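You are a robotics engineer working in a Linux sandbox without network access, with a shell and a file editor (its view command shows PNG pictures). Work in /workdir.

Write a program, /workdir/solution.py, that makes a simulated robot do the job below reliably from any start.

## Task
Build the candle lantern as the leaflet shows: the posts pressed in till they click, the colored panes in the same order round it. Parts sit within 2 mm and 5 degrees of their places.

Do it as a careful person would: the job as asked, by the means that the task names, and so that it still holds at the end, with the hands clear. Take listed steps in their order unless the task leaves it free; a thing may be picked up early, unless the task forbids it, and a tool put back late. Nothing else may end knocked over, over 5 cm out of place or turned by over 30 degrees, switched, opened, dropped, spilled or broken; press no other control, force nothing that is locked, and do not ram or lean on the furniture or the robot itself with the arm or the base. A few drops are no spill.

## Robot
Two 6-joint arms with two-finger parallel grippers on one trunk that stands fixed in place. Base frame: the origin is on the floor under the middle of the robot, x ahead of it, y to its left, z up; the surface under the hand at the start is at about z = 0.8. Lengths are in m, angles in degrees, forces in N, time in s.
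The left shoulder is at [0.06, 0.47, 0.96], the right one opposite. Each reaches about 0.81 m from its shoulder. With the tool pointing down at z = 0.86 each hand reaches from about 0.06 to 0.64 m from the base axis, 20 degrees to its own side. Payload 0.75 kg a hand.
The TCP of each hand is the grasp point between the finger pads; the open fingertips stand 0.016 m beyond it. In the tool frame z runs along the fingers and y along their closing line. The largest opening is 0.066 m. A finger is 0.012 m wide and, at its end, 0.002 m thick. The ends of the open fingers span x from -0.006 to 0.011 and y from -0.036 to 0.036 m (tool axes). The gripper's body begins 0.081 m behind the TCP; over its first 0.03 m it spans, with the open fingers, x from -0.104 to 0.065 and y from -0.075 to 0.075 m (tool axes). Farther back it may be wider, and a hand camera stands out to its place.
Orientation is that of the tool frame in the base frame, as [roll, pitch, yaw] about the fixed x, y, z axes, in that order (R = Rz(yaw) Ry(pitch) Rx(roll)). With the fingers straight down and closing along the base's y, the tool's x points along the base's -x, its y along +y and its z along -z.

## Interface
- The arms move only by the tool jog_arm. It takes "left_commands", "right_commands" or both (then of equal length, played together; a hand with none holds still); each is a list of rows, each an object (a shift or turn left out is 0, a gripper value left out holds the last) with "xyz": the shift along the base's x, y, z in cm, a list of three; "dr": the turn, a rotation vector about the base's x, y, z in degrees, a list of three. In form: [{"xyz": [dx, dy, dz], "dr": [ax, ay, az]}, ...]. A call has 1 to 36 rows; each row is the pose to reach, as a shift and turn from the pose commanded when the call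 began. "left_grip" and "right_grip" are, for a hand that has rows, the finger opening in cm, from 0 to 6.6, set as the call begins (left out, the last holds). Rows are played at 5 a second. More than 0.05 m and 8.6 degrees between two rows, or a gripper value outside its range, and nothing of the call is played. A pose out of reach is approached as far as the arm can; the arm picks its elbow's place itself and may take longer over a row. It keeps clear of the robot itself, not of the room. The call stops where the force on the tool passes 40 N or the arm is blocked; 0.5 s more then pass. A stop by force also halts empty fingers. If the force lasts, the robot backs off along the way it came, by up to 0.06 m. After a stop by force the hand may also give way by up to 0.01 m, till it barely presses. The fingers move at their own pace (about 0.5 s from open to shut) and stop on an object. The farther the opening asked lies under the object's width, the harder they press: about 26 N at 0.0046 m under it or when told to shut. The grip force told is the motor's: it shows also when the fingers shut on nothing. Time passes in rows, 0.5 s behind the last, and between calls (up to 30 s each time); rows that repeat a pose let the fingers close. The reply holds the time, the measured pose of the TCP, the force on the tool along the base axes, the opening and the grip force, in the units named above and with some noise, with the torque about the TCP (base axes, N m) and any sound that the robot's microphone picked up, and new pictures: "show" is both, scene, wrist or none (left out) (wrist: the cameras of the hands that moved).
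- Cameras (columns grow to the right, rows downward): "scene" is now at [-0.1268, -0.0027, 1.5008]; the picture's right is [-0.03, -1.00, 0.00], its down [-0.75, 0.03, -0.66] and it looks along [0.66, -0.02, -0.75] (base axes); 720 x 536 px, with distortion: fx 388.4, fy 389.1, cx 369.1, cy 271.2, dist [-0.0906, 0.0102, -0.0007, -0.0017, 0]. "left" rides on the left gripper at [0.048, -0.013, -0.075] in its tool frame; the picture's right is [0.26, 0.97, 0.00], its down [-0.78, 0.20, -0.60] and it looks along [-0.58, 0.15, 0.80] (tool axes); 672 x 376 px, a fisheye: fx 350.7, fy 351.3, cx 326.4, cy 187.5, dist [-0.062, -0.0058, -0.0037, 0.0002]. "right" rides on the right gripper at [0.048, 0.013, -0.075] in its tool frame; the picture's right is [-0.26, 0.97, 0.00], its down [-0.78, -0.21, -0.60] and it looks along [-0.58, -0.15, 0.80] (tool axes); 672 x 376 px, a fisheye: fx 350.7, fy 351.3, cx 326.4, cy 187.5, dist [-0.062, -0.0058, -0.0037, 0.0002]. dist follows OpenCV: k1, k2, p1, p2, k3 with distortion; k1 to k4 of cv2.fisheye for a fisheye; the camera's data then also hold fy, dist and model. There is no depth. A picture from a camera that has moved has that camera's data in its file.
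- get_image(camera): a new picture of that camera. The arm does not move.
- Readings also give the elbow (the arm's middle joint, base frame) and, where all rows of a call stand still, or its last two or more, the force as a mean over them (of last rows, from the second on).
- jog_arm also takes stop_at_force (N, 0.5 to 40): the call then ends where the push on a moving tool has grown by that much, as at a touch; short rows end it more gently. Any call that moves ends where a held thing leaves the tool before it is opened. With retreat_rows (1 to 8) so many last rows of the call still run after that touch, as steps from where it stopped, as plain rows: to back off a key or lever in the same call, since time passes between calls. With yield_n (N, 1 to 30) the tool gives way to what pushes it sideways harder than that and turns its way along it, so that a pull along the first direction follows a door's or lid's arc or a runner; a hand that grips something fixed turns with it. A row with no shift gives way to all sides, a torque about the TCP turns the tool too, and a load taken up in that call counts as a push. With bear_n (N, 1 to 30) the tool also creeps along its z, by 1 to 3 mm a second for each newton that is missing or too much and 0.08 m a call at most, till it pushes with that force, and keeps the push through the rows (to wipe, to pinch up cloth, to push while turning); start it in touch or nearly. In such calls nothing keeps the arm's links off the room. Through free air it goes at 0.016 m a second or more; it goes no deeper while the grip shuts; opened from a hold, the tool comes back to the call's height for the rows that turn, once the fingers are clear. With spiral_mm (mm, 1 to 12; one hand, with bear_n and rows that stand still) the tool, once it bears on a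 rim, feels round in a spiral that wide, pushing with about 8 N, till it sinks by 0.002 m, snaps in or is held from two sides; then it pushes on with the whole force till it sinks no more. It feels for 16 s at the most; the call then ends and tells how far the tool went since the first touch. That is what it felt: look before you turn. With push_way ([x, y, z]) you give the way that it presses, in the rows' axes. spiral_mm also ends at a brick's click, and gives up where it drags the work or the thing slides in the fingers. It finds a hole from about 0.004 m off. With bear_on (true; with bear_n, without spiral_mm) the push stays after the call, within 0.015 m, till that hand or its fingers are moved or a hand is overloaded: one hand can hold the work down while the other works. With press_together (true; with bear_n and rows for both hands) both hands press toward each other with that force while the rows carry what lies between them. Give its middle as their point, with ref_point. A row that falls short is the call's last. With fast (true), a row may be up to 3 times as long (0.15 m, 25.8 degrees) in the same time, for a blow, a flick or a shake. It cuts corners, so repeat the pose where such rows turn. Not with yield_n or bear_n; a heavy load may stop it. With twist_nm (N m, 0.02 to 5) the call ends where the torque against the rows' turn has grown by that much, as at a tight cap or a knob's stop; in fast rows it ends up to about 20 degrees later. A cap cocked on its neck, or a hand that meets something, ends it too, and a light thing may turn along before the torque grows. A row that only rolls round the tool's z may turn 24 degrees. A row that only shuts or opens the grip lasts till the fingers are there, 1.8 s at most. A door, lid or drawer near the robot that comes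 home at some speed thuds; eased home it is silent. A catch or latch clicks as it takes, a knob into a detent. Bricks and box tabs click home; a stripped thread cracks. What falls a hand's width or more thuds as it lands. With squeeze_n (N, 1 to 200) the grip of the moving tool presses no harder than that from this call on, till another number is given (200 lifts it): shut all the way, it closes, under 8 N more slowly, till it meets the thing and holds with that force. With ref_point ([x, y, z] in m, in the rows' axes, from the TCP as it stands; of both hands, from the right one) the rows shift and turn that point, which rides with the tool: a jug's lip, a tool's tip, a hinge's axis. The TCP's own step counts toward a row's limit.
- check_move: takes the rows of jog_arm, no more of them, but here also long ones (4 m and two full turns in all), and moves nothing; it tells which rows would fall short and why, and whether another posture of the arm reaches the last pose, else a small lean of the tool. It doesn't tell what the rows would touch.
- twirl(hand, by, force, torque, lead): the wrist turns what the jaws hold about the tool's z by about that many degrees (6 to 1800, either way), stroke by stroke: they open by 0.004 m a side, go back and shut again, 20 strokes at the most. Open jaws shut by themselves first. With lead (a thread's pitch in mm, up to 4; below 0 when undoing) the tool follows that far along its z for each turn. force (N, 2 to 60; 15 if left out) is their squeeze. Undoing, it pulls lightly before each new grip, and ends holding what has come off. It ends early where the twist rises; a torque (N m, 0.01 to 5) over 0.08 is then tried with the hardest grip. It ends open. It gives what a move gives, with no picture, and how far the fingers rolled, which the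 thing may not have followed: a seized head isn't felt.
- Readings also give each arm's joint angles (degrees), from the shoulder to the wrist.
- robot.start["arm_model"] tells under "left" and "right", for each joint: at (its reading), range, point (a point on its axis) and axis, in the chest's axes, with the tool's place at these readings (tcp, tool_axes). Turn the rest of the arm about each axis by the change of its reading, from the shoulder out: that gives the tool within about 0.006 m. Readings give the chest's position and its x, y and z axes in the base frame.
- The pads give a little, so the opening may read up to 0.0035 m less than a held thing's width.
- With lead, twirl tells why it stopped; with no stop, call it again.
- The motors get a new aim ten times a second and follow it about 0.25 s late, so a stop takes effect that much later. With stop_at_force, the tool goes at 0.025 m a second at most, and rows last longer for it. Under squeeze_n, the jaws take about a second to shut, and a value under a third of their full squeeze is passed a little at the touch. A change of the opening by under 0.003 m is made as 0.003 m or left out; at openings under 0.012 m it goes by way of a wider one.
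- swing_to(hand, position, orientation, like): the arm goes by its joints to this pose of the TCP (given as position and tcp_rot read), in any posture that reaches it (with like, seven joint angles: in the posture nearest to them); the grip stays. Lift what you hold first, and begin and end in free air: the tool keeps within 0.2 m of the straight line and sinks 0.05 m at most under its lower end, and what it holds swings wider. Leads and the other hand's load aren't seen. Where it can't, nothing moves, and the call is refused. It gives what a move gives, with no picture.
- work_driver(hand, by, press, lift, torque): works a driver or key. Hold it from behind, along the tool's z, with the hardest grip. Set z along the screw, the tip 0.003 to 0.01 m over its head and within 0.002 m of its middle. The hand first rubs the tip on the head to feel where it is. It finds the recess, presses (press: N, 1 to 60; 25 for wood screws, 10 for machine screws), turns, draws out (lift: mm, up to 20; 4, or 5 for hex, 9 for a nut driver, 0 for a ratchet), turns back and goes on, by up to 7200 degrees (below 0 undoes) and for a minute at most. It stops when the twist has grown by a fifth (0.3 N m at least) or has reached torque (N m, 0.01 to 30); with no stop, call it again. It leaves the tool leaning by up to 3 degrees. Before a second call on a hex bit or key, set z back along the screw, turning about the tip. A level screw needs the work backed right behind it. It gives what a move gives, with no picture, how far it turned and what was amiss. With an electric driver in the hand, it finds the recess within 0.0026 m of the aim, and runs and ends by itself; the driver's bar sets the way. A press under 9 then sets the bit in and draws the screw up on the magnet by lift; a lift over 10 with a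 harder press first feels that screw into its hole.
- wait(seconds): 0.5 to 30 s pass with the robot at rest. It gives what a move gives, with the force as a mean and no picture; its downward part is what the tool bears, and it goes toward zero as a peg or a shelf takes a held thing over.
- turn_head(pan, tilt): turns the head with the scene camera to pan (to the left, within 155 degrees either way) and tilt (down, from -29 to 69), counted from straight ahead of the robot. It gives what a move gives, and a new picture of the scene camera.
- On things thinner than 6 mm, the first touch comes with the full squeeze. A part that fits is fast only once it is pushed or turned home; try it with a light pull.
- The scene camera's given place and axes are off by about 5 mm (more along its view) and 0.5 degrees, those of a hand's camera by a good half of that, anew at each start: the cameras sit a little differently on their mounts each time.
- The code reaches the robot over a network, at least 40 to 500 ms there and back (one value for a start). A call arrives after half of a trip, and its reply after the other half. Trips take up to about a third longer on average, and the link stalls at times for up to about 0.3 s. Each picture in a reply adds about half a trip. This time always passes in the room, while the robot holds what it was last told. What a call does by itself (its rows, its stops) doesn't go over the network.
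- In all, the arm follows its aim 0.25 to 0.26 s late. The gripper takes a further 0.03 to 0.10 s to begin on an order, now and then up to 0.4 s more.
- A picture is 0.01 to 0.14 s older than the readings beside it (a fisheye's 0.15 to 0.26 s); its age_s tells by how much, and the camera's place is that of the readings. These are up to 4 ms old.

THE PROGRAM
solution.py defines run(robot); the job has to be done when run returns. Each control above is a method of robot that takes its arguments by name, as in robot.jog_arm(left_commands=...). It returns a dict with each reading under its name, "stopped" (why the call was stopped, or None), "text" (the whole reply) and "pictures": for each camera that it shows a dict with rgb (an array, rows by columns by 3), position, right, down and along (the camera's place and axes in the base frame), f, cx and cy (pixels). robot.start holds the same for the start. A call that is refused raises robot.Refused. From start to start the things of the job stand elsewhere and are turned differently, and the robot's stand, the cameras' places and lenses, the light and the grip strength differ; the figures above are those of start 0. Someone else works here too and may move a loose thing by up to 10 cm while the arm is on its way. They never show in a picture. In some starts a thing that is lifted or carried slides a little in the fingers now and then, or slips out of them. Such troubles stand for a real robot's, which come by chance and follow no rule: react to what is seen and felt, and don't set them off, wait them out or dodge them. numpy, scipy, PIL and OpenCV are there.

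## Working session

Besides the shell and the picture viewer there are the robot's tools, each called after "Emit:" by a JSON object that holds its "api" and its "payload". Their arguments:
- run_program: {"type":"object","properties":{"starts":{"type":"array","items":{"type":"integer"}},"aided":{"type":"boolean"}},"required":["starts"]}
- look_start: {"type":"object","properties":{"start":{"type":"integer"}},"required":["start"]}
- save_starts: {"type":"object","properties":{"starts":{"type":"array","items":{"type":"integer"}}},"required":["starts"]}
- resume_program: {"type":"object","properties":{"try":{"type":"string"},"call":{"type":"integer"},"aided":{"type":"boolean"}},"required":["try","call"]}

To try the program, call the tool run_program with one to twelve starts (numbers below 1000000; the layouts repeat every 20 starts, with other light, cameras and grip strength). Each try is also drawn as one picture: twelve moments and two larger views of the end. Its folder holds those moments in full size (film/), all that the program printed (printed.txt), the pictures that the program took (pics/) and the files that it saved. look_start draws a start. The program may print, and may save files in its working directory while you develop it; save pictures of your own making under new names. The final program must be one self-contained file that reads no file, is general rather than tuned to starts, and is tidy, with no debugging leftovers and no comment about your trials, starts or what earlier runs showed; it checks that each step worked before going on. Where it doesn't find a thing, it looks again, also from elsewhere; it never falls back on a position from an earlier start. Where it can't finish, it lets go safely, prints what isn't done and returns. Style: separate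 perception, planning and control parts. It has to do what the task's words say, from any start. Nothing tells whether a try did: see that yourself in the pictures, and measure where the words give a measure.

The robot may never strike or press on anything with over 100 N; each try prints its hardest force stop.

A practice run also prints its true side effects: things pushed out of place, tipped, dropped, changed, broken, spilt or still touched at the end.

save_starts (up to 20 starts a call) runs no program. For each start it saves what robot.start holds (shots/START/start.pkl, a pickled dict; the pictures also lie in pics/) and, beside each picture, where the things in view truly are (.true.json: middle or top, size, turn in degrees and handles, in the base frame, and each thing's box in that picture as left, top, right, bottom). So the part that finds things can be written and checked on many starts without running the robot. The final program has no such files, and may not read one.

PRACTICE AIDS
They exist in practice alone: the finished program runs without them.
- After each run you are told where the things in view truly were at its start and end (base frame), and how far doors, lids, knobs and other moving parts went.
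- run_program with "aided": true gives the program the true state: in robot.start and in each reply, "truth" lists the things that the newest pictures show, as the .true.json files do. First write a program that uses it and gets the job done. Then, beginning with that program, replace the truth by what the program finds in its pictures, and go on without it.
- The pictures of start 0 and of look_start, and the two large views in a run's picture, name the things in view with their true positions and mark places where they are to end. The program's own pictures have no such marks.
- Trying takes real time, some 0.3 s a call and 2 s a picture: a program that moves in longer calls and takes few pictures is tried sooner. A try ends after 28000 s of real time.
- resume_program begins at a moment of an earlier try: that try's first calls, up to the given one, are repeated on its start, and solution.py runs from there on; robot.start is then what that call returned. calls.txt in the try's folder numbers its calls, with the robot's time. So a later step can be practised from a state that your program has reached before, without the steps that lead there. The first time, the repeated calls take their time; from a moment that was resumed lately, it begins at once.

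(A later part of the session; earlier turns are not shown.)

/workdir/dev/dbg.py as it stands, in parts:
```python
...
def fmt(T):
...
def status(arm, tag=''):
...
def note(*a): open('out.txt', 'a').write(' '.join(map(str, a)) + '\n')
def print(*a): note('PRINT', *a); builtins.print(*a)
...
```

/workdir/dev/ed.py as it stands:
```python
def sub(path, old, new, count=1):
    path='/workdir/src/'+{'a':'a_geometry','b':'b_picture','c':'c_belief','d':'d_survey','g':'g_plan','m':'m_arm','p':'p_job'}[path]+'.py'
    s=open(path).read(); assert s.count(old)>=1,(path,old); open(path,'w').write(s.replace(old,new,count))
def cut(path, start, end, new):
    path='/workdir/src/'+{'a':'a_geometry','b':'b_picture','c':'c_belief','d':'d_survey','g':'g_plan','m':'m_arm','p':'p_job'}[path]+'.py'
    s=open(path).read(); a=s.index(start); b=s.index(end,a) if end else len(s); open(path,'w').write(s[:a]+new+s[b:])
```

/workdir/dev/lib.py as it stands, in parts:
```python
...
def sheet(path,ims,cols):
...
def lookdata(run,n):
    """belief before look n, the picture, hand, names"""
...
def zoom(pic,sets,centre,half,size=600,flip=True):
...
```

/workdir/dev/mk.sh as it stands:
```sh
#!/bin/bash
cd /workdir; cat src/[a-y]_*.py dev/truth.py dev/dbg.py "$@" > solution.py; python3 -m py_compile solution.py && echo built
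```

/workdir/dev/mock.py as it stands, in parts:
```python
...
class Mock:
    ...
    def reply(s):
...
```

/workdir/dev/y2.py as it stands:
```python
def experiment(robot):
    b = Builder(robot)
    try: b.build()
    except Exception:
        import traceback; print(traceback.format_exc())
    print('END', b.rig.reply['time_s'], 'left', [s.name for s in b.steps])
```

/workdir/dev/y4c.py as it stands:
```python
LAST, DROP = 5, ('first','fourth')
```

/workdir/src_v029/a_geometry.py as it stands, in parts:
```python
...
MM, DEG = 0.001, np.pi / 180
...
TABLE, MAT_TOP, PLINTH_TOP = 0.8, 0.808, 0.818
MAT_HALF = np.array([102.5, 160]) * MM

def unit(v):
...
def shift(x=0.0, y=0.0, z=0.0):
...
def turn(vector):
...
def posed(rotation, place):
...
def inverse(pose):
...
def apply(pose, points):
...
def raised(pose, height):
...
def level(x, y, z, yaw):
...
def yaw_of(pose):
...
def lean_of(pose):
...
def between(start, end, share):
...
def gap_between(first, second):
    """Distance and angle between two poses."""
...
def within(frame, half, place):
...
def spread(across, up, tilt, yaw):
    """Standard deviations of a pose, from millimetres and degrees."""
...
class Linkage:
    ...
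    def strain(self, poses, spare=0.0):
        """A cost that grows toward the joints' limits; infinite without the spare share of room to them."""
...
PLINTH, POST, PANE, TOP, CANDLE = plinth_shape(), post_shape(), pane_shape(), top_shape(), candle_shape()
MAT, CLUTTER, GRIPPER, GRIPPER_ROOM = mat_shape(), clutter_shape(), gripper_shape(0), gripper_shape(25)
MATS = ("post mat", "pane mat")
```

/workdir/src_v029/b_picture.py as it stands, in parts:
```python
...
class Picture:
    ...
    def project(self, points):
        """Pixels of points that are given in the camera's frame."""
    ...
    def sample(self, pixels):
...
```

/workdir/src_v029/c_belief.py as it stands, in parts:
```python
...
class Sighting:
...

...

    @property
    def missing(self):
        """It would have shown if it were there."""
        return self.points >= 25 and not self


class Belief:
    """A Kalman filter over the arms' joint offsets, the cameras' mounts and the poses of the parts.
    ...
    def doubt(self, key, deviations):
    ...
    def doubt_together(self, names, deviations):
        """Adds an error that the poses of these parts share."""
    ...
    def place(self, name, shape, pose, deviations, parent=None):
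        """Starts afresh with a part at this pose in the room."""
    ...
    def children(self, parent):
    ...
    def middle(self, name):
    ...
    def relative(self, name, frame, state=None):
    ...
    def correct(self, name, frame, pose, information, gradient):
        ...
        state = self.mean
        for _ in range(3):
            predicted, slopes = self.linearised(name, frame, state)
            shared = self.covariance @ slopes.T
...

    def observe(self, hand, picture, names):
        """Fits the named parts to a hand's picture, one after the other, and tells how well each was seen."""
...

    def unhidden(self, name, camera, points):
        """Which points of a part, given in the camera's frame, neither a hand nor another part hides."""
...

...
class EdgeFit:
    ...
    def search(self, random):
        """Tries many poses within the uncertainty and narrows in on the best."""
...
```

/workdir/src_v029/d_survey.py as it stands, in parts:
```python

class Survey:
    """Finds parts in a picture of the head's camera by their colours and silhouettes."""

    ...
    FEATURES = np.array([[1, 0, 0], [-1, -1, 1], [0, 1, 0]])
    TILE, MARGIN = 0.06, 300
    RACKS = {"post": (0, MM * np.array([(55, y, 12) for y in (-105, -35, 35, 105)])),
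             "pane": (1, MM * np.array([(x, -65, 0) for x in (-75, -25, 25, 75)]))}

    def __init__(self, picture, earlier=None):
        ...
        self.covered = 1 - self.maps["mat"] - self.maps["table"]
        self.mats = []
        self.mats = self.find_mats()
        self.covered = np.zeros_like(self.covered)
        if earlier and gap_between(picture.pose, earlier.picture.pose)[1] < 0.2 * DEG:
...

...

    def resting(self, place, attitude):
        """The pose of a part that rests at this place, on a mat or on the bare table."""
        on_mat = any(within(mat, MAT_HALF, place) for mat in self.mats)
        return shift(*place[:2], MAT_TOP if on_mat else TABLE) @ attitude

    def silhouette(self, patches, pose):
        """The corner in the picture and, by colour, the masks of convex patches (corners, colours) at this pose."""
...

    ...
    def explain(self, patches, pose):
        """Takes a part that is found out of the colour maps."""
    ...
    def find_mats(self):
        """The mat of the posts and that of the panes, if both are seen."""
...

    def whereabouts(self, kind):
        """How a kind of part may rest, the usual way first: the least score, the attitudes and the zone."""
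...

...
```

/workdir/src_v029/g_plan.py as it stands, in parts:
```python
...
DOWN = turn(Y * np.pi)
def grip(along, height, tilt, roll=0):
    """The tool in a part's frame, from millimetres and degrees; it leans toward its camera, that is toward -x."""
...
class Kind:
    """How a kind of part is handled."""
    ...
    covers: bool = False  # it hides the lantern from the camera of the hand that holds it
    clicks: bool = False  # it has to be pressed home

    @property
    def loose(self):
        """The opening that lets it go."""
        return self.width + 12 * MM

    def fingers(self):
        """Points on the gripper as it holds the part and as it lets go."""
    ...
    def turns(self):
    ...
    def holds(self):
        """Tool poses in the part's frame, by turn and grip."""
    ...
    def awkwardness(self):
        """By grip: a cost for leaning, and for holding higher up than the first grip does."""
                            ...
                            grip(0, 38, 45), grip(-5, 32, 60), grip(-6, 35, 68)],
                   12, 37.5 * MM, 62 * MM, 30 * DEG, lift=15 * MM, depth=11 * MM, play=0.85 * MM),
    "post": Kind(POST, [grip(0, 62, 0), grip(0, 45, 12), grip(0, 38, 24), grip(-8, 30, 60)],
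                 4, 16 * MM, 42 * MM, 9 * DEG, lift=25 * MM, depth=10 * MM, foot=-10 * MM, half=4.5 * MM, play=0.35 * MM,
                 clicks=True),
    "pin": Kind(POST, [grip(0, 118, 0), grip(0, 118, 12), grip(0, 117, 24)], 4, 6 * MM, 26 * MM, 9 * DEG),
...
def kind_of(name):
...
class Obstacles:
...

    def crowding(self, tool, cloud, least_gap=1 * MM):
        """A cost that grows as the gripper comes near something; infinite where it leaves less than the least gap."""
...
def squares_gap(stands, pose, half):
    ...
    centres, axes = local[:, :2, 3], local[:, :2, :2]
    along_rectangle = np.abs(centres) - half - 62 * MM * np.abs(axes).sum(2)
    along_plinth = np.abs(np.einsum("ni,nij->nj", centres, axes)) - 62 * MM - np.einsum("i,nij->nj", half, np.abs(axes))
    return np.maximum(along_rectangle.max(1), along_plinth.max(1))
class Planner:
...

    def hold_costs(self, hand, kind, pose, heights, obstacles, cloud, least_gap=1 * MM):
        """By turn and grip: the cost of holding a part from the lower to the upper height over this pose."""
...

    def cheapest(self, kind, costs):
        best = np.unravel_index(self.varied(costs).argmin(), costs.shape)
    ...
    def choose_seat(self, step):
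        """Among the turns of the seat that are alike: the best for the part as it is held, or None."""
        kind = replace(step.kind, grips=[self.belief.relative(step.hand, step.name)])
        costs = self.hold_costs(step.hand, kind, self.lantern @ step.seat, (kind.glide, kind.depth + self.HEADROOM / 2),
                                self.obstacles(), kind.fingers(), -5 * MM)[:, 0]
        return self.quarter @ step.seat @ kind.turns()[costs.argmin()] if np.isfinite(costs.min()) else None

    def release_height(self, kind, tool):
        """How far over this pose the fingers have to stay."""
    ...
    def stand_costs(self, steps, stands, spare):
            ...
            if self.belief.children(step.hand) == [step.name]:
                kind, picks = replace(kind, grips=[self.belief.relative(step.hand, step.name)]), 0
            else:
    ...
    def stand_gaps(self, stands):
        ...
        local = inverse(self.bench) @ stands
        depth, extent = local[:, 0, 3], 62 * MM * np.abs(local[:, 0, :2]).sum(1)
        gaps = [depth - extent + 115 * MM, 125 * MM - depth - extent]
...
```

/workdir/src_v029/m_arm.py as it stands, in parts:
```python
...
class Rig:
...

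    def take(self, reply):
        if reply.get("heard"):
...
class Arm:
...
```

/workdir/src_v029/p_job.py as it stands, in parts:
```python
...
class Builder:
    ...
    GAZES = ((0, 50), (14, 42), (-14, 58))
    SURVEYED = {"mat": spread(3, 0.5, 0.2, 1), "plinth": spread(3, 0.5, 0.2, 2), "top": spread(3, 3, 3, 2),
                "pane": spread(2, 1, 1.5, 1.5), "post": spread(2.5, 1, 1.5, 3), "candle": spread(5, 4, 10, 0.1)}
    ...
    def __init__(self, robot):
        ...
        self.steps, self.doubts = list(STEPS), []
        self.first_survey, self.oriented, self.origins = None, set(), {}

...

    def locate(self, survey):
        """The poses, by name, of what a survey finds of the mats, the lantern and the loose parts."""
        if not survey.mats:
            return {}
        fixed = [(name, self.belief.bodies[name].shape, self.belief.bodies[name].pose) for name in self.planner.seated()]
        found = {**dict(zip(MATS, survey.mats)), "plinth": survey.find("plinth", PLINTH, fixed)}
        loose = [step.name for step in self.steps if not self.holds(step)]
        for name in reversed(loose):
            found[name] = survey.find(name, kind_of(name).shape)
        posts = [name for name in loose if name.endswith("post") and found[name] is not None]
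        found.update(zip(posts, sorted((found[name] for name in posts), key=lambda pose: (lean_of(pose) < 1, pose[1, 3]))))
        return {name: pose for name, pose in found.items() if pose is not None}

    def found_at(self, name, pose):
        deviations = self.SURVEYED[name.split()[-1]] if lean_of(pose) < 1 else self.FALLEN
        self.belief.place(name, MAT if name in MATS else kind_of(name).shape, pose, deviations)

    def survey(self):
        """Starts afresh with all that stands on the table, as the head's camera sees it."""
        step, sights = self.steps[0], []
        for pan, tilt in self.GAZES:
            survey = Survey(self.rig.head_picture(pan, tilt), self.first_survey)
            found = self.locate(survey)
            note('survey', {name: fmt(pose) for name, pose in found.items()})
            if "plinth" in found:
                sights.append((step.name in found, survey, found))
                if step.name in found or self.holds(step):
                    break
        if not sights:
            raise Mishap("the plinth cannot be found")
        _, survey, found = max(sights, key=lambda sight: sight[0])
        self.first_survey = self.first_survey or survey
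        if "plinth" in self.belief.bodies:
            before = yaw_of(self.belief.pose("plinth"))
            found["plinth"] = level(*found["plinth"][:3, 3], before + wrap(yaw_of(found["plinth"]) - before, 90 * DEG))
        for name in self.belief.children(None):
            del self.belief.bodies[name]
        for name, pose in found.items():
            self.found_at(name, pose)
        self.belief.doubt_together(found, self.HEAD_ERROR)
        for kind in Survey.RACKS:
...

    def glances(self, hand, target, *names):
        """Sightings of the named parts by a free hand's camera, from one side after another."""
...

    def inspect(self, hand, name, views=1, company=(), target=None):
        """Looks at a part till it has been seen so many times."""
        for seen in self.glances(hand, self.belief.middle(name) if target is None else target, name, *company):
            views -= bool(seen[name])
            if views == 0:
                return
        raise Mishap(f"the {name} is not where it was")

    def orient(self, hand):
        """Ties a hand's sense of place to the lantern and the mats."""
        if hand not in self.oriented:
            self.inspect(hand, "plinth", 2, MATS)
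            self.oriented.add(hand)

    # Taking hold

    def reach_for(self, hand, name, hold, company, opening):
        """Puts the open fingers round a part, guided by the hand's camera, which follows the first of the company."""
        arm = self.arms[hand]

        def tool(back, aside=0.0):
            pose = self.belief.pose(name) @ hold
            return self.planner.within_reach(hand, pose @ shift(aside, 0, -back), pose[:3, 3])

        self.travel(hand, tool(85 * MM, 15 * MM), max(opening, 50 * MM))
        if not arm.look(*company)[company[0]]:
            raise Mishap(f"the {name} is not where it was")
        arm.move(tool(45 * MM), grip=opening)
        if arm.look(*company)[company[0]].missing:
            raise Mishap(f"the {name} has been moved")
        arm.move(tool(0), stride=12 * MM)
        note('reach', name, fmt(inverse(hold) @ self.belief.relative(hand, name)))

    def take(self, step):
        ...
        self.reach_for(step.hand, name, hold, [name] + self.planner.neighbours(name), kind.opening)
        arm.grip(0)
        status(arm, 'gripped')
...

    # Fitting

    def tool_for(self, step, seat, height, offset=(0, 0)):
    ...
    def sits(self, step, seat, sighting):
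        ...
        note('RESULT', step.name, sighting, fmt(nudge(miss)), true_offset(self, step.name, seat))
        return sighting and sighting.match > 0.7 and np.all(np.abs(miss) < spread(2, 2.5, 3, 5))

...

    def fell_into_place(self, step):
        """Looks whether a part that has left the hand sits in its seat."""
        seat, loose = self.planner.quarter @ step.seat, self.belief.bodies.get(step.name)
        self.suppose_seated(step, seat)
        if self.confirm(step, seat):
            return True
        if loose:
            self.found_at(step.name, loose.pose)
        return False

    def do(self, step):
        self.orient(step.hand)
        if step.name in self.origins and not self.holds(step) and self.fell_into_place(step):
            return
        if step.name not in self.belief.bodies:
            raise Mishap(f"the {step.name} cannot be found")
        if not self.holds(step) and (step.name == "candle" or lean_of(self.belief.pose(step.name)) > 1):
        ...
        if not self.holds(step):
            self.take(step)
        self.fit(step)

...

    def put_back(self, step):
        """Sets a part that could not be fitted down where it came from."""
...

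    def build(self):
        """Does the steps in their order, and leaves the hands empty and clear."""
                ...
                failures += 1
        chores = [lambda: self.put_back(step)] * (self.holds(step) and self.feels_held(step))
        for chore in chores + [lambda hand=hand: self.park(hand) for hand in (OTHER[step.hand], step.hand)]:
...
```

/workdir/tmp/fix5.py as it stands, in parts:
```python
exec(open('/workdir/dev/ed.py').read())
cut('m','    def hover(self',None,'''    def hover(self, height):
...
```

```bash
cd /workdir && for r in runs/027_start*; do awk '/===== candle/{f=1} /inspected/{if(f) exit} f&&/look.*candle:/{printf "%s ", $4}' $r/out.txt; echo " $r"; done; grep -n "DROPPED\|inspected\|look.*post:\|PRINT\|survey" runs/028_start93/out.txt | sed -n 1,60p | cut -c1-170
```

```text
candle:70/0.96 candle:69/0.83  runs/027_start60
candle:75/0.95 candle:76/0.80  runs/027_start61
candle:71/0.86 candle:69/0.81  runs/027_start64
candle:68/0.81 candle:69/0.78  runs/027_start67
candle:70/0.87 candle:67/0.85  runs/027_start68
candle:42/0.93 candle:73/0.89  runs/027_start70
candle:69/0.90 candle:69/0.87  runs/027_start71
candle:72/0.96 candle:71/0.77  runs/027_start73
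candle:68/0.94 candle:69/0.87  runs/027_start74
candle:62/0.84 candle:70/0.81  runs/027_start77
candle:66/0.97 candle:68/0.90  runs/027_start78
candle:69/0.93 candle:70/0.89  runs/027_start79
2:survey {'post mat': '[481.39 328.82 808.  ] mm [0. 0. 4.] deg', 'pane mat': '[ 481.31 -266.6   808.  ] mm [0. 0. 2.] deg', 'plinth': '[439.96   2.99 818.  ] mm [ 0.  0.
8:  look 11 left candle:69/0.91 first post:99/0.98 second post:102/0.96
10:  look 13 left candle:71/0.86 first post:150/0.93 second post:121/0.89
11:inspected [479.73 228.19 806.52] mm [-0.3 -0.   4. ] deg
25:  look 29 left candle:111/0.88 first post:152/0.95 second post:223/0.98
26:  look 31 left candle:129/0.93 first post:197/0.92 second post:225/0.91
55:  look 61 left first post:83/0.89 second post:134/0.91
56:  look 63 left first post:119/0.88 second post:190/0.94
59:  look 67 left first post:235/0.90
61:DROPPED first post [490.77 187.81 937.03] mm [  46.9 -173.7   -0.4] deg
62:PRINT While fitting the first post: practice drop.
64:survey {'post mat': '[479.03 329.03 808.  ] mm [0. 0. 3.] deg', 'pane mat': '[ 481.31 -266.6   808.  ] mm [0. 0. 2.] deg', 'plinth': '[435.97  85.26 818.  ] mm [0. 0. 
70:  look 81 left plinth:188/0.98 first post:171/0.22
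73:  look 83 left plinth:126/0.96 first post:113/0.28
76:  look 85 left plinth:197/1.00 first post:135/0.59
79:  look 87 left plinth:160/0.99 first post:134/0.19
82:  look 89 left first post:133/0.92 plinth:112/0.96
84:  look 91 left first post:170/0.92 plinth:174/0.99
85:inspected [530.35  70.28 807.51] mm [-81.5  56.2  85.6] deg
86:PRINT While fitting the first post: the first post is out of reach.
88:survey {'post mat': '[479.03 329.03 808.  ] mm [0. 0. 3.] deg', 'pane mat': '[ 481.51 -266.21  808.  ] mm [0. 0. 3.] deg', 'plinth': '[436.06  85.53 818.  ] mm [0. 0. 
94:  look 101 left plinth:120/0.99 first post:139/0.34
97:  look 103 left plinth:134/0.99 first post:102/0.22
100:  look 105 left plinth:73/0.96 first post:109/0.34
103:  look 107 left plinth:154/0.96 first post:147/0.28
106:  look 109 left first post:129/0.92 plinth:110/0.95
108:  look 111 left first post:171/0.94 plinth:177/0.99
109:inspected [530.71  70.26 807.61] mm [-81.8  56.1  85.3] deg
110:PRINT While fitting the first post: the first post is out of reach.
112:survey {'post mat': '[479.4  329.08 808.  ] mm [0. 0. 4.] deg', 'pane mat': '[ 481.51 -266.22  808.  ] mm [0. 0. 3.] deg', 'plinth': '[436.   86.1 818. ] mm [0. 0. 3.
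118:  look 121 left plinth:85/0.99 first post:112/0.30
121:  look 123 left plinth:144/0.96 first post:129/0.26
124:  look 125 left plinth:133/1.00 first post:93/0.35
127:  look 127 left plinth:102/0.97 first post:108/0.28
130:  look 129 left first post:141/0.94 plinth:103/0.92
132:  look 131 left first post:86/0.84 plinth:126/0.97
133:inspected [530.63  70.43 807.62] mm [-82.3  55.6  84.6] deg
134:PRINT While fitting the first post: the first post is out of reach.
136:survey {'post mat': '[479.03 329.03 808.  ] mm [0. 0. 3.] deg', 'pane mat': '[ 481.51 -266.21  808.  ] mm [0. 0. 3.] deg', 'plinth': '[436.06  85.53 818.  ] mm [0. 0.
142:  look 141 left plinth:131/1.00 first post:90/0.26
145:  look 143 left plinth:123/0.99 first post:140/0.26
148:  look 145 left plinth:78/0.92 first post:90/0.24
151:  look 147 left plinth:119/0.92 first post:156/0.35
154:  look 149 left first post:163/0.94 plinth:91/0.98
156:  look 151 left first post:103/0.92 plinth:125/1.00
157:inspected [530.91  70.56 807.17] mm [-82.1  55.   84.9] deg
158:PRINT While fitting the first post: the first post is out of reach.
159:PRINT END 502.7 left ['first post', 'second post', 'third post', 'fourth post'] []
```

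```bash
cd /workdir && cat > tmp/te.py <<'EOF'
exec(open('/workdir/dev/lib.py').read())
ims=[]
for n in (89,91,109,111,129,131,149,151):
    B,pic,hand,names=lookdata('runs/028_start93',n); B.observe(hand,pic,names)
    T=B.relative('first post',(hand,'mount')); eye=inverse(T)[:3,3]
    out=[];sets=[]
    for zs in ((-3,-5,-7),(103,105,107)):
        P=np.array([(0,0,z) for z in zs])*MM; px=pic.project(apply(T,P)); c=pic.sample(px[None])[0]; out.append(c[:,2].round()); sets.append((px,(0,255,0)))
    print(n,'tenon end',out[0],'pin end',out[1],'eye',eye/MM)
    ims.append(zoom(pic,sets,pic.project(apply(T,Z*.05)),100,400))
sheet('tmp/te.png',ims[:4],4)
EOF
python3 tmp/te.py
```

```text
89 tenon end [39. 36. 57.] pin end [185. 187. 191.] eye [-224.27   63.66  164.51]
91 tenon end [38. 46. 56.] pin end [199. 205. 210.] eye [-226.2   -15.76  187.93]
109 tenon end [43. 47. 59.] pin end [186. 190. 196.] eye [-231.29   67.03  150.48]
111 tenon end [37. 53. 73.] pin end [203. 211. 217.] eye [-225.45  -15.1   186.59]
129 tenon end [22. 45. 57.] pin end [191. 189. 189.] eye [-235.58   97.86  120.46]
131 tenon end [53. 62. 87.] pin end [204. 208. 186.] eye [-260.99   45.32  270.91]
149 tenon end [39. 50. 52.] pin end [136. 139. 147.] eye [-235.71  113.25   86.75]
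151 tenon end [49. 47. 53.] pin end [120. 119. 124.] eye [-232.16   98.12  215.74]
```

View /workdir/tmp/te.png

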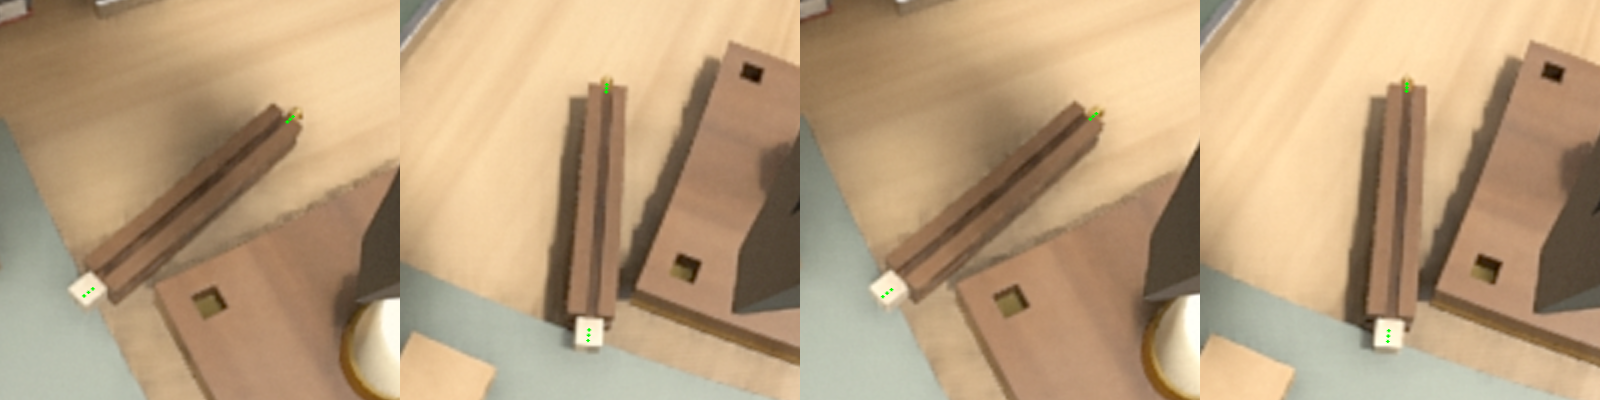

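```bash
cd /workdir && cat > tmp/e30.py <<'EOF'
exec(open('/workdir/dev/ed.py').read())
# ---- geometry
sub('a','''MATS = ("post mat", "pane mat")''','''MATS = ("post mat", "pane mat")

# Poses on a level surface: a post on its tenon, and parts on their sides with their middles over the origin.
POST_STANDING, POST_LYING = shift(z=10 * MM), shift(-50 * MM, 0, 8 * MM) @ turn(Y * 90 * DEG)
CANDLE_LYING = shift(-24 * MM, 0, 20 * MM) @ turn(Y * 90 * DEG)
PANE_LYING = shift(-49 * MM, 0, 1.5 * MM) @ turn(Y * 90 * DEG) @ turn(Z * 90 * DEG)''')
sub('a','''MAT_HALF = np.array([102.5, 160]) * MM''','''MAT_HALF, PLINTH_HALF = np.array([102.5, 160]) * MM, 62 * MM''')
# ---- belief
sub('c','''    @property
    def missing(self):''','''    @property
    def clear(self):
        """It is beyond doubt."""
        return bool(self) and self.match > 0.7

    @property
    def missing(self):''')
sub('c','''    def unhidden(self''','''    def tell_ends(self, hand, picture, name):
        """Turns a lying post end for end if the paler stub, its tenon, shows where the pin was believed."""
        heights = np.array([(-3, -5, -7), (103, 105, 107)])[..., None] * MM
        stubs = apply(self.pose(name), heights * Z) + 3 * MM * Z
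        tenon, pin = picture.sample(picture.project(apply(inverse(self.pose((hand, "mount"))), stubs)))[..., 2].max(1)
        if pin > tenon:
            self.place(name, POST, self.pose(name) @ shift(z=100 * MM) @ turn(X * np.pi), spread(3, 1.5, 2, 2))

    def unhidden(self''')
# ---- survey
sub('d','''class Survey:''','''class Guess(NamedTuple):
    """Where a survey takes a part to be, and how far that may be off."""
    pose: np.ndarray
    deviations: np.ndarray

    @property
    def rough(self):
        return self.deviations[0] > 4 * MM


class Survey:''')
sub('d','''    TILE, MARGIN = 0.06, 300
''','''    TILE, MARGIN = 0.06, 300
    MAT_ERROR, FALLEN_ERROR = spread(3, 0.5, 0.2, 1), spread(8, 3, 5, 8)
''')
sub('d','''        self.mats = []
        self.mats = self.find_mats()
''','''        self.floors = []
        self.mats = self.find_mats()
        self.floors = [(mat, MAT_HALF) for mat in self.mats]
''')
cut('d','''    def resting(self''','''    def silhouette''','''    def resting(self, place, attitude):
        """The pose of a part that rests at this place: on the plinth, on a mat or on the bare table."""
        height = max((frame[2, 3] for frame, half in self.floors if within(frame, half, place)), default=TABLE)
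        return shift(*place[:2], height) @ attitude

''')
cut('d','''    def whereabouts(self''',None,'''    def whereabouts(self, kind, heading):
        """How a kind of part may rest, the usual way first: the least score, the attitudes, the zone and the error."""
        def turned(attitude, full, step=15):
            return [turn(Z * yaw * DEG) @ attitude for yaw in range(0, full, step)]

        posts, panes = self.mats
        bench = between(posts, panes, 0.5) @ shift(x=0.01), (0.19, gap_between(posts, panes)[0] / 2 + 0.26)
        post_rack, pane_rack = (posts @ shift(x=0.055), (0.005, 0.12)), (panes @ shift(y=-0.065), (0.09, 0.015))
        return {
            "plinth": [(0.4, turned(level(0, 0, 18 * MM, heading - 37.5 * DEG), 90), bench, spread(3, 0.5, 0.2, 2))],
            "top": [(0.4, turned(shift(), 180), bench, spread(3, 3, 3, 2))],
            "candle": [(0.52, [shift()] * 2, bench, spread(5, 4, 10, 0.1)),
                       (0.35, turned(CANDLE_LYING, 360, 30), bench, self.FALLEN_ERROR)],
            "post": [(0.33, [level(0, 0, 12 * MM, yaw_of(posts))], post_rack, spread(2.5, 1, 1.5, 3)),
                     (0.38, turned(POST_LYING, 180), bench, self.FALLEN_ERROR),
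                     (0.4, [POST_STANDING] * 2, bench, spread(7, 2, 1, 20))],
            "pane": [(0.33, [level(0, 0, 0, yaw_of(panes) + 90 * DEG)], pane_rack, spread(2, 1, 1.5, 1.5)),
                     (0.4, turned(PANE_LYING, 180), bench, self.FALLEN_ERROR)],
        }[kind]

    def racked(self, kind, pose):
        """The pose, put at the nearest place of the part's rack."""
        mat, places = self.RACKS[kind]
        places = apply(self.mats[mat], places)
        return posed(pose, places[np.linalg.norm(places - pose[:3, 3], axis=1).argmin()])

    def find(self, name, shape, fixed=(), heading=0.0, thorough=False):
        """Guesses at the pose of a part, which may have others (name, shape, pose) fixed to it.

        The first match will do, unless the search is thorough and the part is in no rack.
        """
        kind, patches, guesses = name.split()[-1], self.patches([(name, shape, shift()), *fixed]), []
        ways = self.whereabouts(kind, heading)
        for _ in range(1 + thorough):
            for index, (least, attitudes, zone, deviations) in enumerate(ways):
                score, pose = self.search(patches, attitudes, zone)
                self.score = score
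                if score > least and index == 0 and kind in self.RACKS:
                    self.explain(patches, pose)
                    return [Guess(self.racked(kind, pose), deviations)]
                if score > least:
                    guesses.append(Guess(pose, deviations))
                    if not thorough:
                        break
            for guess in guesses:
                self.explain(patches, guess.pose)
        return guesses

    def find_lantern(self, fixed, heading):
        """Guesses at the plinth, with the parts on it, turned by no more than an eighth from a heading."""
        guesses = self.find("plinth", PLINTH, fixed, heading)
        self.floors += [(guess.pose, PLINTH_HALF) for guess in guesses]
        return guesses
''')
# ---- planning
sub('g','''    clicks: bool = False  # it has to be pressed home
''','''    clicks: bool = False  # it has to be pressed home
    rescues: tuple = ()   # grips that serve only to pick it up when it has fallen over
    postures: tuple = ()  # in which it may then be set down
    least_gap: float = 1 * MM  # between the gripper and other things
''')
sub('g','''    def fingers(self):''','''    def fallen(self):
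        """The kind as it is handled to set it right."""
        return replace(self, grips=self.grips + list(self.rescues), opening=self.loose + 4 * MM, least_gap=-2 * MM)

    def fingers(self):''')
sub('g','''depth=11 * MM, play=0.85 * MM),
    "post": Kind(POST, [grip(0, 62, 0), grip(0, 45, 12), grip(0, 38, 24), grip(-8, 30, 60)],''','''depth=11 * MM, play=0.85 * MM,
                   rescues=(grip(-4, 26, 90), grip(-4, 26, 110)), postures=(CANDLE_LYING,)),
    "post": Kind(POST, [grip(0, 62, 0), grip(0, 45, 12), grip(0, 38, 24)],''')
sub('g','''                 clicks=True),''','''                 clicks=True, rescues=(grip(10, 70, -60), grip(10, 85, -75), grip(-10, 50, 90), grip(-10, 50, 110)),
                 postures=(POST_STANDING, POST_LYING)),''')
sub('g','''    def crowding(self, tool, cloud, least_gap=1 * MM):''','''    def crowding(self, tool, cloud, least_gap=1 * MM):''')
cut('g','''    def hold_costs(self''','''    def cheapest''','''    def hold_costs(self, hand, kind, pose, heights, obstacles, cloud):
        """By turn and grip: the cost of holding a part from the lower to the upper height over this pose."""
        lower, upper = (raised(pose, height) @ kind.holds() for height in heights)
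        costs = np.maximum(self.linkages[hand].strain(lower), self.linkages[hand].strain(upper))
        for index in zip(*np.nonzero(np.isfinite(costs))):
            costs[index] += obstacles.crowding(lower[index], cloud, kind.least_gap)
        return costs

    def pick_costs(self, step, kind=None, pose=None):
        kind, pose = kind or step.kind, self.belief.pose(step.name) if pose is None else pose
        return kind.awkwardness() + self.hold_costs(step.hand, kind, pose, (0, kind.lift), self.obstacles(step.name),
                                                    gripper_cloud(kind.opening))

    def as_held(self, step):
        """The part's kind with the one grip that it is held in."""
        return replace(step.kind, grips=[self.belief.relative(step.hand, step.name)], least_gap=-5 * MM)

''')
sub('g','''        kind = replace(step.kind, grips=[self.belief.relative(step.hand, step.name)])
        costs = self.hold_costs(step.hand, kind, self.lantern @ step.seat, (kind.glide, kind.depth + self.HEADROOM / 2),
                                self.obstacles(), kind.fingers(), -5 * MM)[:, 0]''','''        kind = self.as_held(step)
        costs = self.hold_costs(step.hand, kind, self.lantern @ step.seat, (kind.glide, kind.depth + self.HEADROOM / 2),
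                                self.obstacles(), kind.fingers())[:, 0]''')
sub('g','''                kind, picks = replace(kind, grips=[self.belief.relative(step.hand, step.name)]), 0''','''                kind, picks = self.as_held(step), 0''')
sub('g','''    def release_height(self''','''    def rests(self, step):
        """Free poses on the front of the posts' mat for a fallen part, each with the cost of taking it from there."""
        kind, obstacles, rests = step.kind.fallen(), self.obstacles(step.name, *MATS), []
        for y, yaw, posture in itertools.product((-0.09, 0, 0.09), range(0, 360, 30), kind.postures):
            rest = self.belief.pose(MATS[0]) @ level(-0.04, y, 0, yaw * DEG) @ posture
            if obstacles.solid_gap(apply(raised(rest, 20 * MM), kind.shape.cloud())) > 25 * MM:
                rests.append((rest, self.pick_costs(step, kind, rest).min()))
        return rests

    def rest_costs(self, step, kind, rests):
        """By rest, turn and grip: the cost of leaving a part there."""
        obstacles, cloud = self.obstacles(step.name), kind.fingers()
        return np.array([onward + self.hold_costs(step.hand, kind, rest, (0, kind.lift), obstacles, cloud)
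                         for rest, onward in rests]).reshape(len(rests), kind.symmetry, len(kind.grips))

    def choose_rescue(self, step, rests):
        """The hold by which a fallen part is best taken to one of the rests, or None."""
        kind = replace(step.kind.fallen(), grips=step.kind.rescues)
        picks = self.hold_costs(step.hand, kind, self.belief.pose(step.name), (0, kind.lift), self.obstacles(step.name),
                                gripper_cloud(kind.opening))
        return self.cheapest(kind, picks + self.rest_costs(step, kind, rests).min((0, 1), initial=np.inf))

    def choose_rest(self, step, rests):
        """The pose in which a fallen part, as it is held, is best set down."""
        kind = self.as_held(step)
        costs = self.varied(self.rest_costs(step, kind, rests)[..., 0])
        rest, turning = np.unravel_index(costs.argmin(), costs.shape)
        return rests[rest][0] @ kind.turns()[turning] if np.isfinite(costs.min()) else None

    def release_height(self''')
sub('g','62 * MM * np.abs(axes).sum(2)','PLINTH_HALF * np.abs(axes).sum(2)')
sub('g','axes)) - 62 * MM - np.einsum','axes)) - PLINTH_HALF - np.einsum')
sub('g','62 * MM * np.abs(local[:, 0, :2])','PLINTH_HALF * np.abs(local[:, 0, :2])')
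# ---- job
cut('p','''    SURVEYED =''','''    IN_HAND''','''    HEAD_ERROR, RACK_ERROR = spread(9, 0, 0, 0), spread(5, 0, 0, 0)
''')
sub('p','''        self.first_survey, self.oriented, self.origins = None, set(), {}''','''        self.first_survey, self.guesses, self.oriented, self.origins = None, {}, set(), {}''')
cut('p','''    def locate(self''','''    def glances(self''','''    def locate(self, survey):
        """By name, the guesses of a survey at the mats, the lantern and the loose parts."""
        if not survey.mats:
            return {}
        bodies = self.belief.bodies
        found = {name: [Guess(mat, Survey.MAT_ERROR)] for name, mat in zip(MATS, survey.mats)}
        found["plinth"] = survey.find_lantern([(name, bodies[name].shape, bodies[name].pose) for name in self.planner.seated()],
                                              yaw_of(self.belief.pose("plinth")) if "plinth" in bodies else 0.0)
        for step in reversed(self.steps):
            if not self.holds(step):
                sought = self.first_survey is not None and step is self.steps[0]
                found[step.name] = survey.find(step.name, step.kind.shape, thorough=sought)
        found = {name: guesses for name, guesses in found.items() if guesses}
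        posts = [name for name in reversed(found) if name.endswith("post") and not found[name][0].rough]
        found.update(zip(posts, sorted((found[name] for name in posts), key=lambda guesses: guesses[0].pose[1, 3])))
        return found

    def survey(self):
        """Starts afresh with all that stands on the table, as the head's camera sees it."""
        step, sights = self.steps[0], []
        for pan, tilt in self.GAZES:
            survey = Survey(self.rig.head_picture(pan, tilt), self.first_survey)
            found = self.locate(survey)
            note('survey', {name: [fmt(guess.pose) for guess in guesses] for name, guesses in found.items()})
            if "plinth" in found:
                sights.append((step.name in found, survey, found))
                if step.name in found or self.holds(step):
                    break
        if not sights:
            raise Mishap("the plinth cannot be found")
        _, survey, self.guesses = max(sights, key=lambda sight: sight[0])
        self.first_survey = self.first_survey or survey
        for name in self.belief.children(None):
            del self.belief.bodies[name]
        for name, guesses in self.guesses.items():
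            self.belief.place(name, MAT if name in MATS else kind_of(name).shape, *guesses[0])
        self.belief.doubt_together(self.guesses, self.HEAD_ERROR)
        for kind in Survey.RACKS:
            self.belief.doubt_together([name for name in self.guesses if name.endswith(kind)], self.RACK_ERROR)
        self.oriented.clear()

    def suppose(self, name, guess):
        """Believes a guess of the survey, put right by as much as the mats have been since."""
        error = np.mean([self.belief.pose(mat) - self.belief.bodies[mat].pose for mat in MATS], axis=0)[:3, 3]
        self.belief.place(name, kind_of(name).shape, shift(*error) @ guess.pose, np.hypot(guess.deviations, self.RACK_ERROR))

''')
cut('p','''    def inspect(self''','''    def orient(self''','''    def inspect(self, hand, name, views=1, company=(), target=None):
        """Looks at a part till it has been seen so many times."""
        for seen in self.glances(hand, self.belief.middle(name) if target is None else target, name, *company):
            views -= bool(seen[name])
            if views == 0:
                return
        raise Mishap(f"the {name} is not where it was")

    def verify(self, step):
        """Tells whether a loose part is clearly seen, from two sides, about where it is believed."""
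        name, clear = step.name, []
        for seen in self.glances(step.hand, self.belief.middle(name), name, *self.planner.neighbours(name)):
            clear.append(seen[name].clear)
            if sum(clear) == 2:
                if step.kind.shape is POST and lean_of(self.belief.pose(name)) > 1:
                    self.belief.tell_ends(step.hand, self.rig.picture(step.hand), name)
                note('inspected', fmt(self.belief.pose(step.name)))
                return True
            if clear == [False] * 3:
                break
        return False

    def seek(self, step):
        """Goes through the survey's guesses at a part till one holds."""
        for guess in self.guesses.get(step.name, ()):
            if step.name not in self.belief.bodies:
                self.suppose(step.name, guess)
            if not guess.rough or self.verify(step):
                return
            del self.belief.bodies[step.name]
        raise Mishap(f"the {step.name} cannot be found")

''')
cut('p','''    def take(self''','''        arm.grip(0)''','''    def take(self, step, kind, hold):
        arm, name = self.arms[step.hand], step.name
        if hold is None:
            raise Mishap(f"the {name} is out of reach")
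        note('hold', name, fmt(hold @ DOWN), 'tilt %.0f' % (lean_of(hold @ DOWN) / DEG))
        self.reach_for(step.hand, name, hold, [name] + self.planner.neighbours(name), kind.opening)
''')
sub('p','''    # Fitting
''','''    def set_down(self, step, rest):
        """Puts the held part down in this pose and lets go."""
        arm = self.arms[step.hand]

        def tool(height):
            return raised(rest, height) @ self.belief.relative(step.hand, step.name)

        self.travel(step.hand, tool(step.kind.lift))
        self.check_held(step, *MATS)
        arm.move(tool(-2 * MM), stride=3 * MM, may_stop=True, stop_at_force=15)
        status(arm, 'set down'); note(fmt(inverse(rest) @ self.belief.pose(step.name)))
        self.belief.place(step.name, step.kind.shape, rest, spread(4, 1, 1, 4))
        self.let_go(step.hand, step.kind)

    def set_right(self, step):
        """Takes a part that has fallen over any way it can, and sets it down so that it can be taken better."""
        rests = self.planner.rests(step)
        self.take(step, step.kind.fallen(), self.planner.choose_rescue(step, rests))
        rest = self.planner.choose_rest(step, rests)
        note('rest', None if rest is None else fmt(rest))
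        self.set_down(step, self.origins[step.name] if rest is None else rest)
        if not self.verify(step):
            raise Mishap(f"the {step.name} has not stayed as it was set down")

    # Fitting
''')
sub('p','''        return sighting and sighting.match > 0.7 and np.all(''','''        return sighting.clear and np.all(''')
cut('p','''    def fell_into_place(self''','''        for _ in range(3):
            goal''','''    def fell_into_place(self, step):
        """Looks whether a part that has left the hand sits in its seat."""
        seat = self.planner.quarter @ step.seat
        self.suppose_seated(step, seat)
        return self.confirm(step, seat)

    def do(self, step):
        self.orient(step.hand)
        if not self.holds(step):
            if step.name in self.origins and self.fell_into_place(step):
                return
            self.seek(step)
            for _ in range(2):
                if step.kind.rescues and np.isinf(self.planner.pick_costs(step).min()):
                    self.set_right(step)
''')
sub('p','''            self.take(step)
        self.fit(step)''','''            self.take(step, step.kind, self.planner.choose_hold(step))
        self.fit(step)''')
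cut('p','''    def put_back(self''','''    def build(self''','')
sub('p','''[lambda: self.put_back(step)]''','''[lambda: self.set_down(step, self.origins[step.name])]''')
EOF
python3 tmp/e30.py && dev/mk.sh dev/y2.py && python3 dev/mock.py 0 5
```

```text
built
END 807.3000000000299 left []
0 cpu 46 pics 170 handgap 40 limits 0 PRINT END 807.3000000000299 left []
END 800.5000000000284 left []
5 cpu 39 pics 167 handgap 40 limits 0 PRINT END 800.5000000000284 left []
```

```bash
cd /workdir && for r in runs/02[2-8]_start*; do [ -f $r/out.txt ] && awk '/===== candle/{f=1} /inspected/{if(f) exit} f&&/look.*left candle:/{split($4,a,"/"); printf "%s ", a[2]}' $r/out.txt; done | tr ' ' '\n' | sort -n | tr '\n' ' '
```

```text
0.40 0.69 0.77 0.77 0.78 0.79 0.79 0.79 0.80 0.80 0.80 0.80 0.80 0.81 0.81 0.81 0.81 0.81 0.82 0.82 0.83 0.83 0.83 0.83 0.83 0.84 0.84 0.85 0.85 0.85 0.85 0.85 0.85 0.85 0.85 0.86 0.86 0.86 0.86 0.86 0.86 0.87 0.87 0.87 0.87 0.87 0.87 0.87 0.87 0.88 0.88 0.88 0.88 0.88 0.88 0.89 0.89 0.89 0.90 0.90 0.90 0.90 0.90 0.90 0.90 0.90 0.91 0.91 0.91 0.91 0.91 0.91 0.92 0.92 0.93 0.93 0.93 0.93 0.93 0.93 0.93 0.93 0.94 0.94 0.94 0.95 0.96 0.96 0.96 0.96 0.96 0.96 0.97 0.97 0.98 
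```

```bash
cd /workdir && sed -i 's/return bool(self) and self.match > 0.7/return bool(self) and self.match > 0.66/' src/c_belief.py && cat > dev/y4.py <<'EOF'
def experiment(robot):
    """lets each listed part fall once, early on its way, to practise the recovery"""
    b = Builder(robot)
    b.steps = b.steps[:LAST]
    real, dropped, rnd = b.carry, set(), np.random.default_rng(int(robot.start['left_position'][0] * 1e4))
    def carry(step, seat):
        if any(d in step.name for d in DROP) and step.name not in dropped:
            dropped.add(step.name); arm = b.arms[step.hand]
            rim = apply(b.belief.pose("plinth") @ seat, Z * (step.kind.foot + step.kind.depth))
            goal = b.planner.within_reach(step.hand, b.tool_for(step, seat, step.kind.depth + max(.022, Planner.SAFE_HEIGHT - rim[2])), rim)
            route = b.planner.route(step.hand, goal, arm.opening)[0]
            here = arm.tool[:3, 3]; far = rnd.uniform(.005, .06)
            k = next((i for i, p in enumerate(route) if np.linalg.norm((p[:3, 3] - here)[:2]) > far), len(route) - 2)
            arm.move(*route[:k + 1])
            wob = arm.tool @ turn(unit(rnd.normal(size=3) * (1, 1, 0)) * WOBBLE * DEG)
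            if np.isfinite(arm.linkage.strain(wob)): arm.move(wob)
            arm.grip(arm.opening + .012); arm.grip(0)
            note('DROPPED', step.name, fmt(arm.tool))
            raise Mishap('practice drop')
        return real(step, seat)
    b.carry = carry
    try: b.build()
    except Exception:
        import traceback; print(traceback.format_exc())
    print('END', b.rig.reply['time_s'], 'left', [s.name for s in b.steps], b.doubts)
EOF
echo "LAST, DROP, WOBBLE = 2, ('candle', 'first'), 18" > dev/y4c.py; dev/mk.sh dev/y4.py dev/y4c.py
```

```text
built
```

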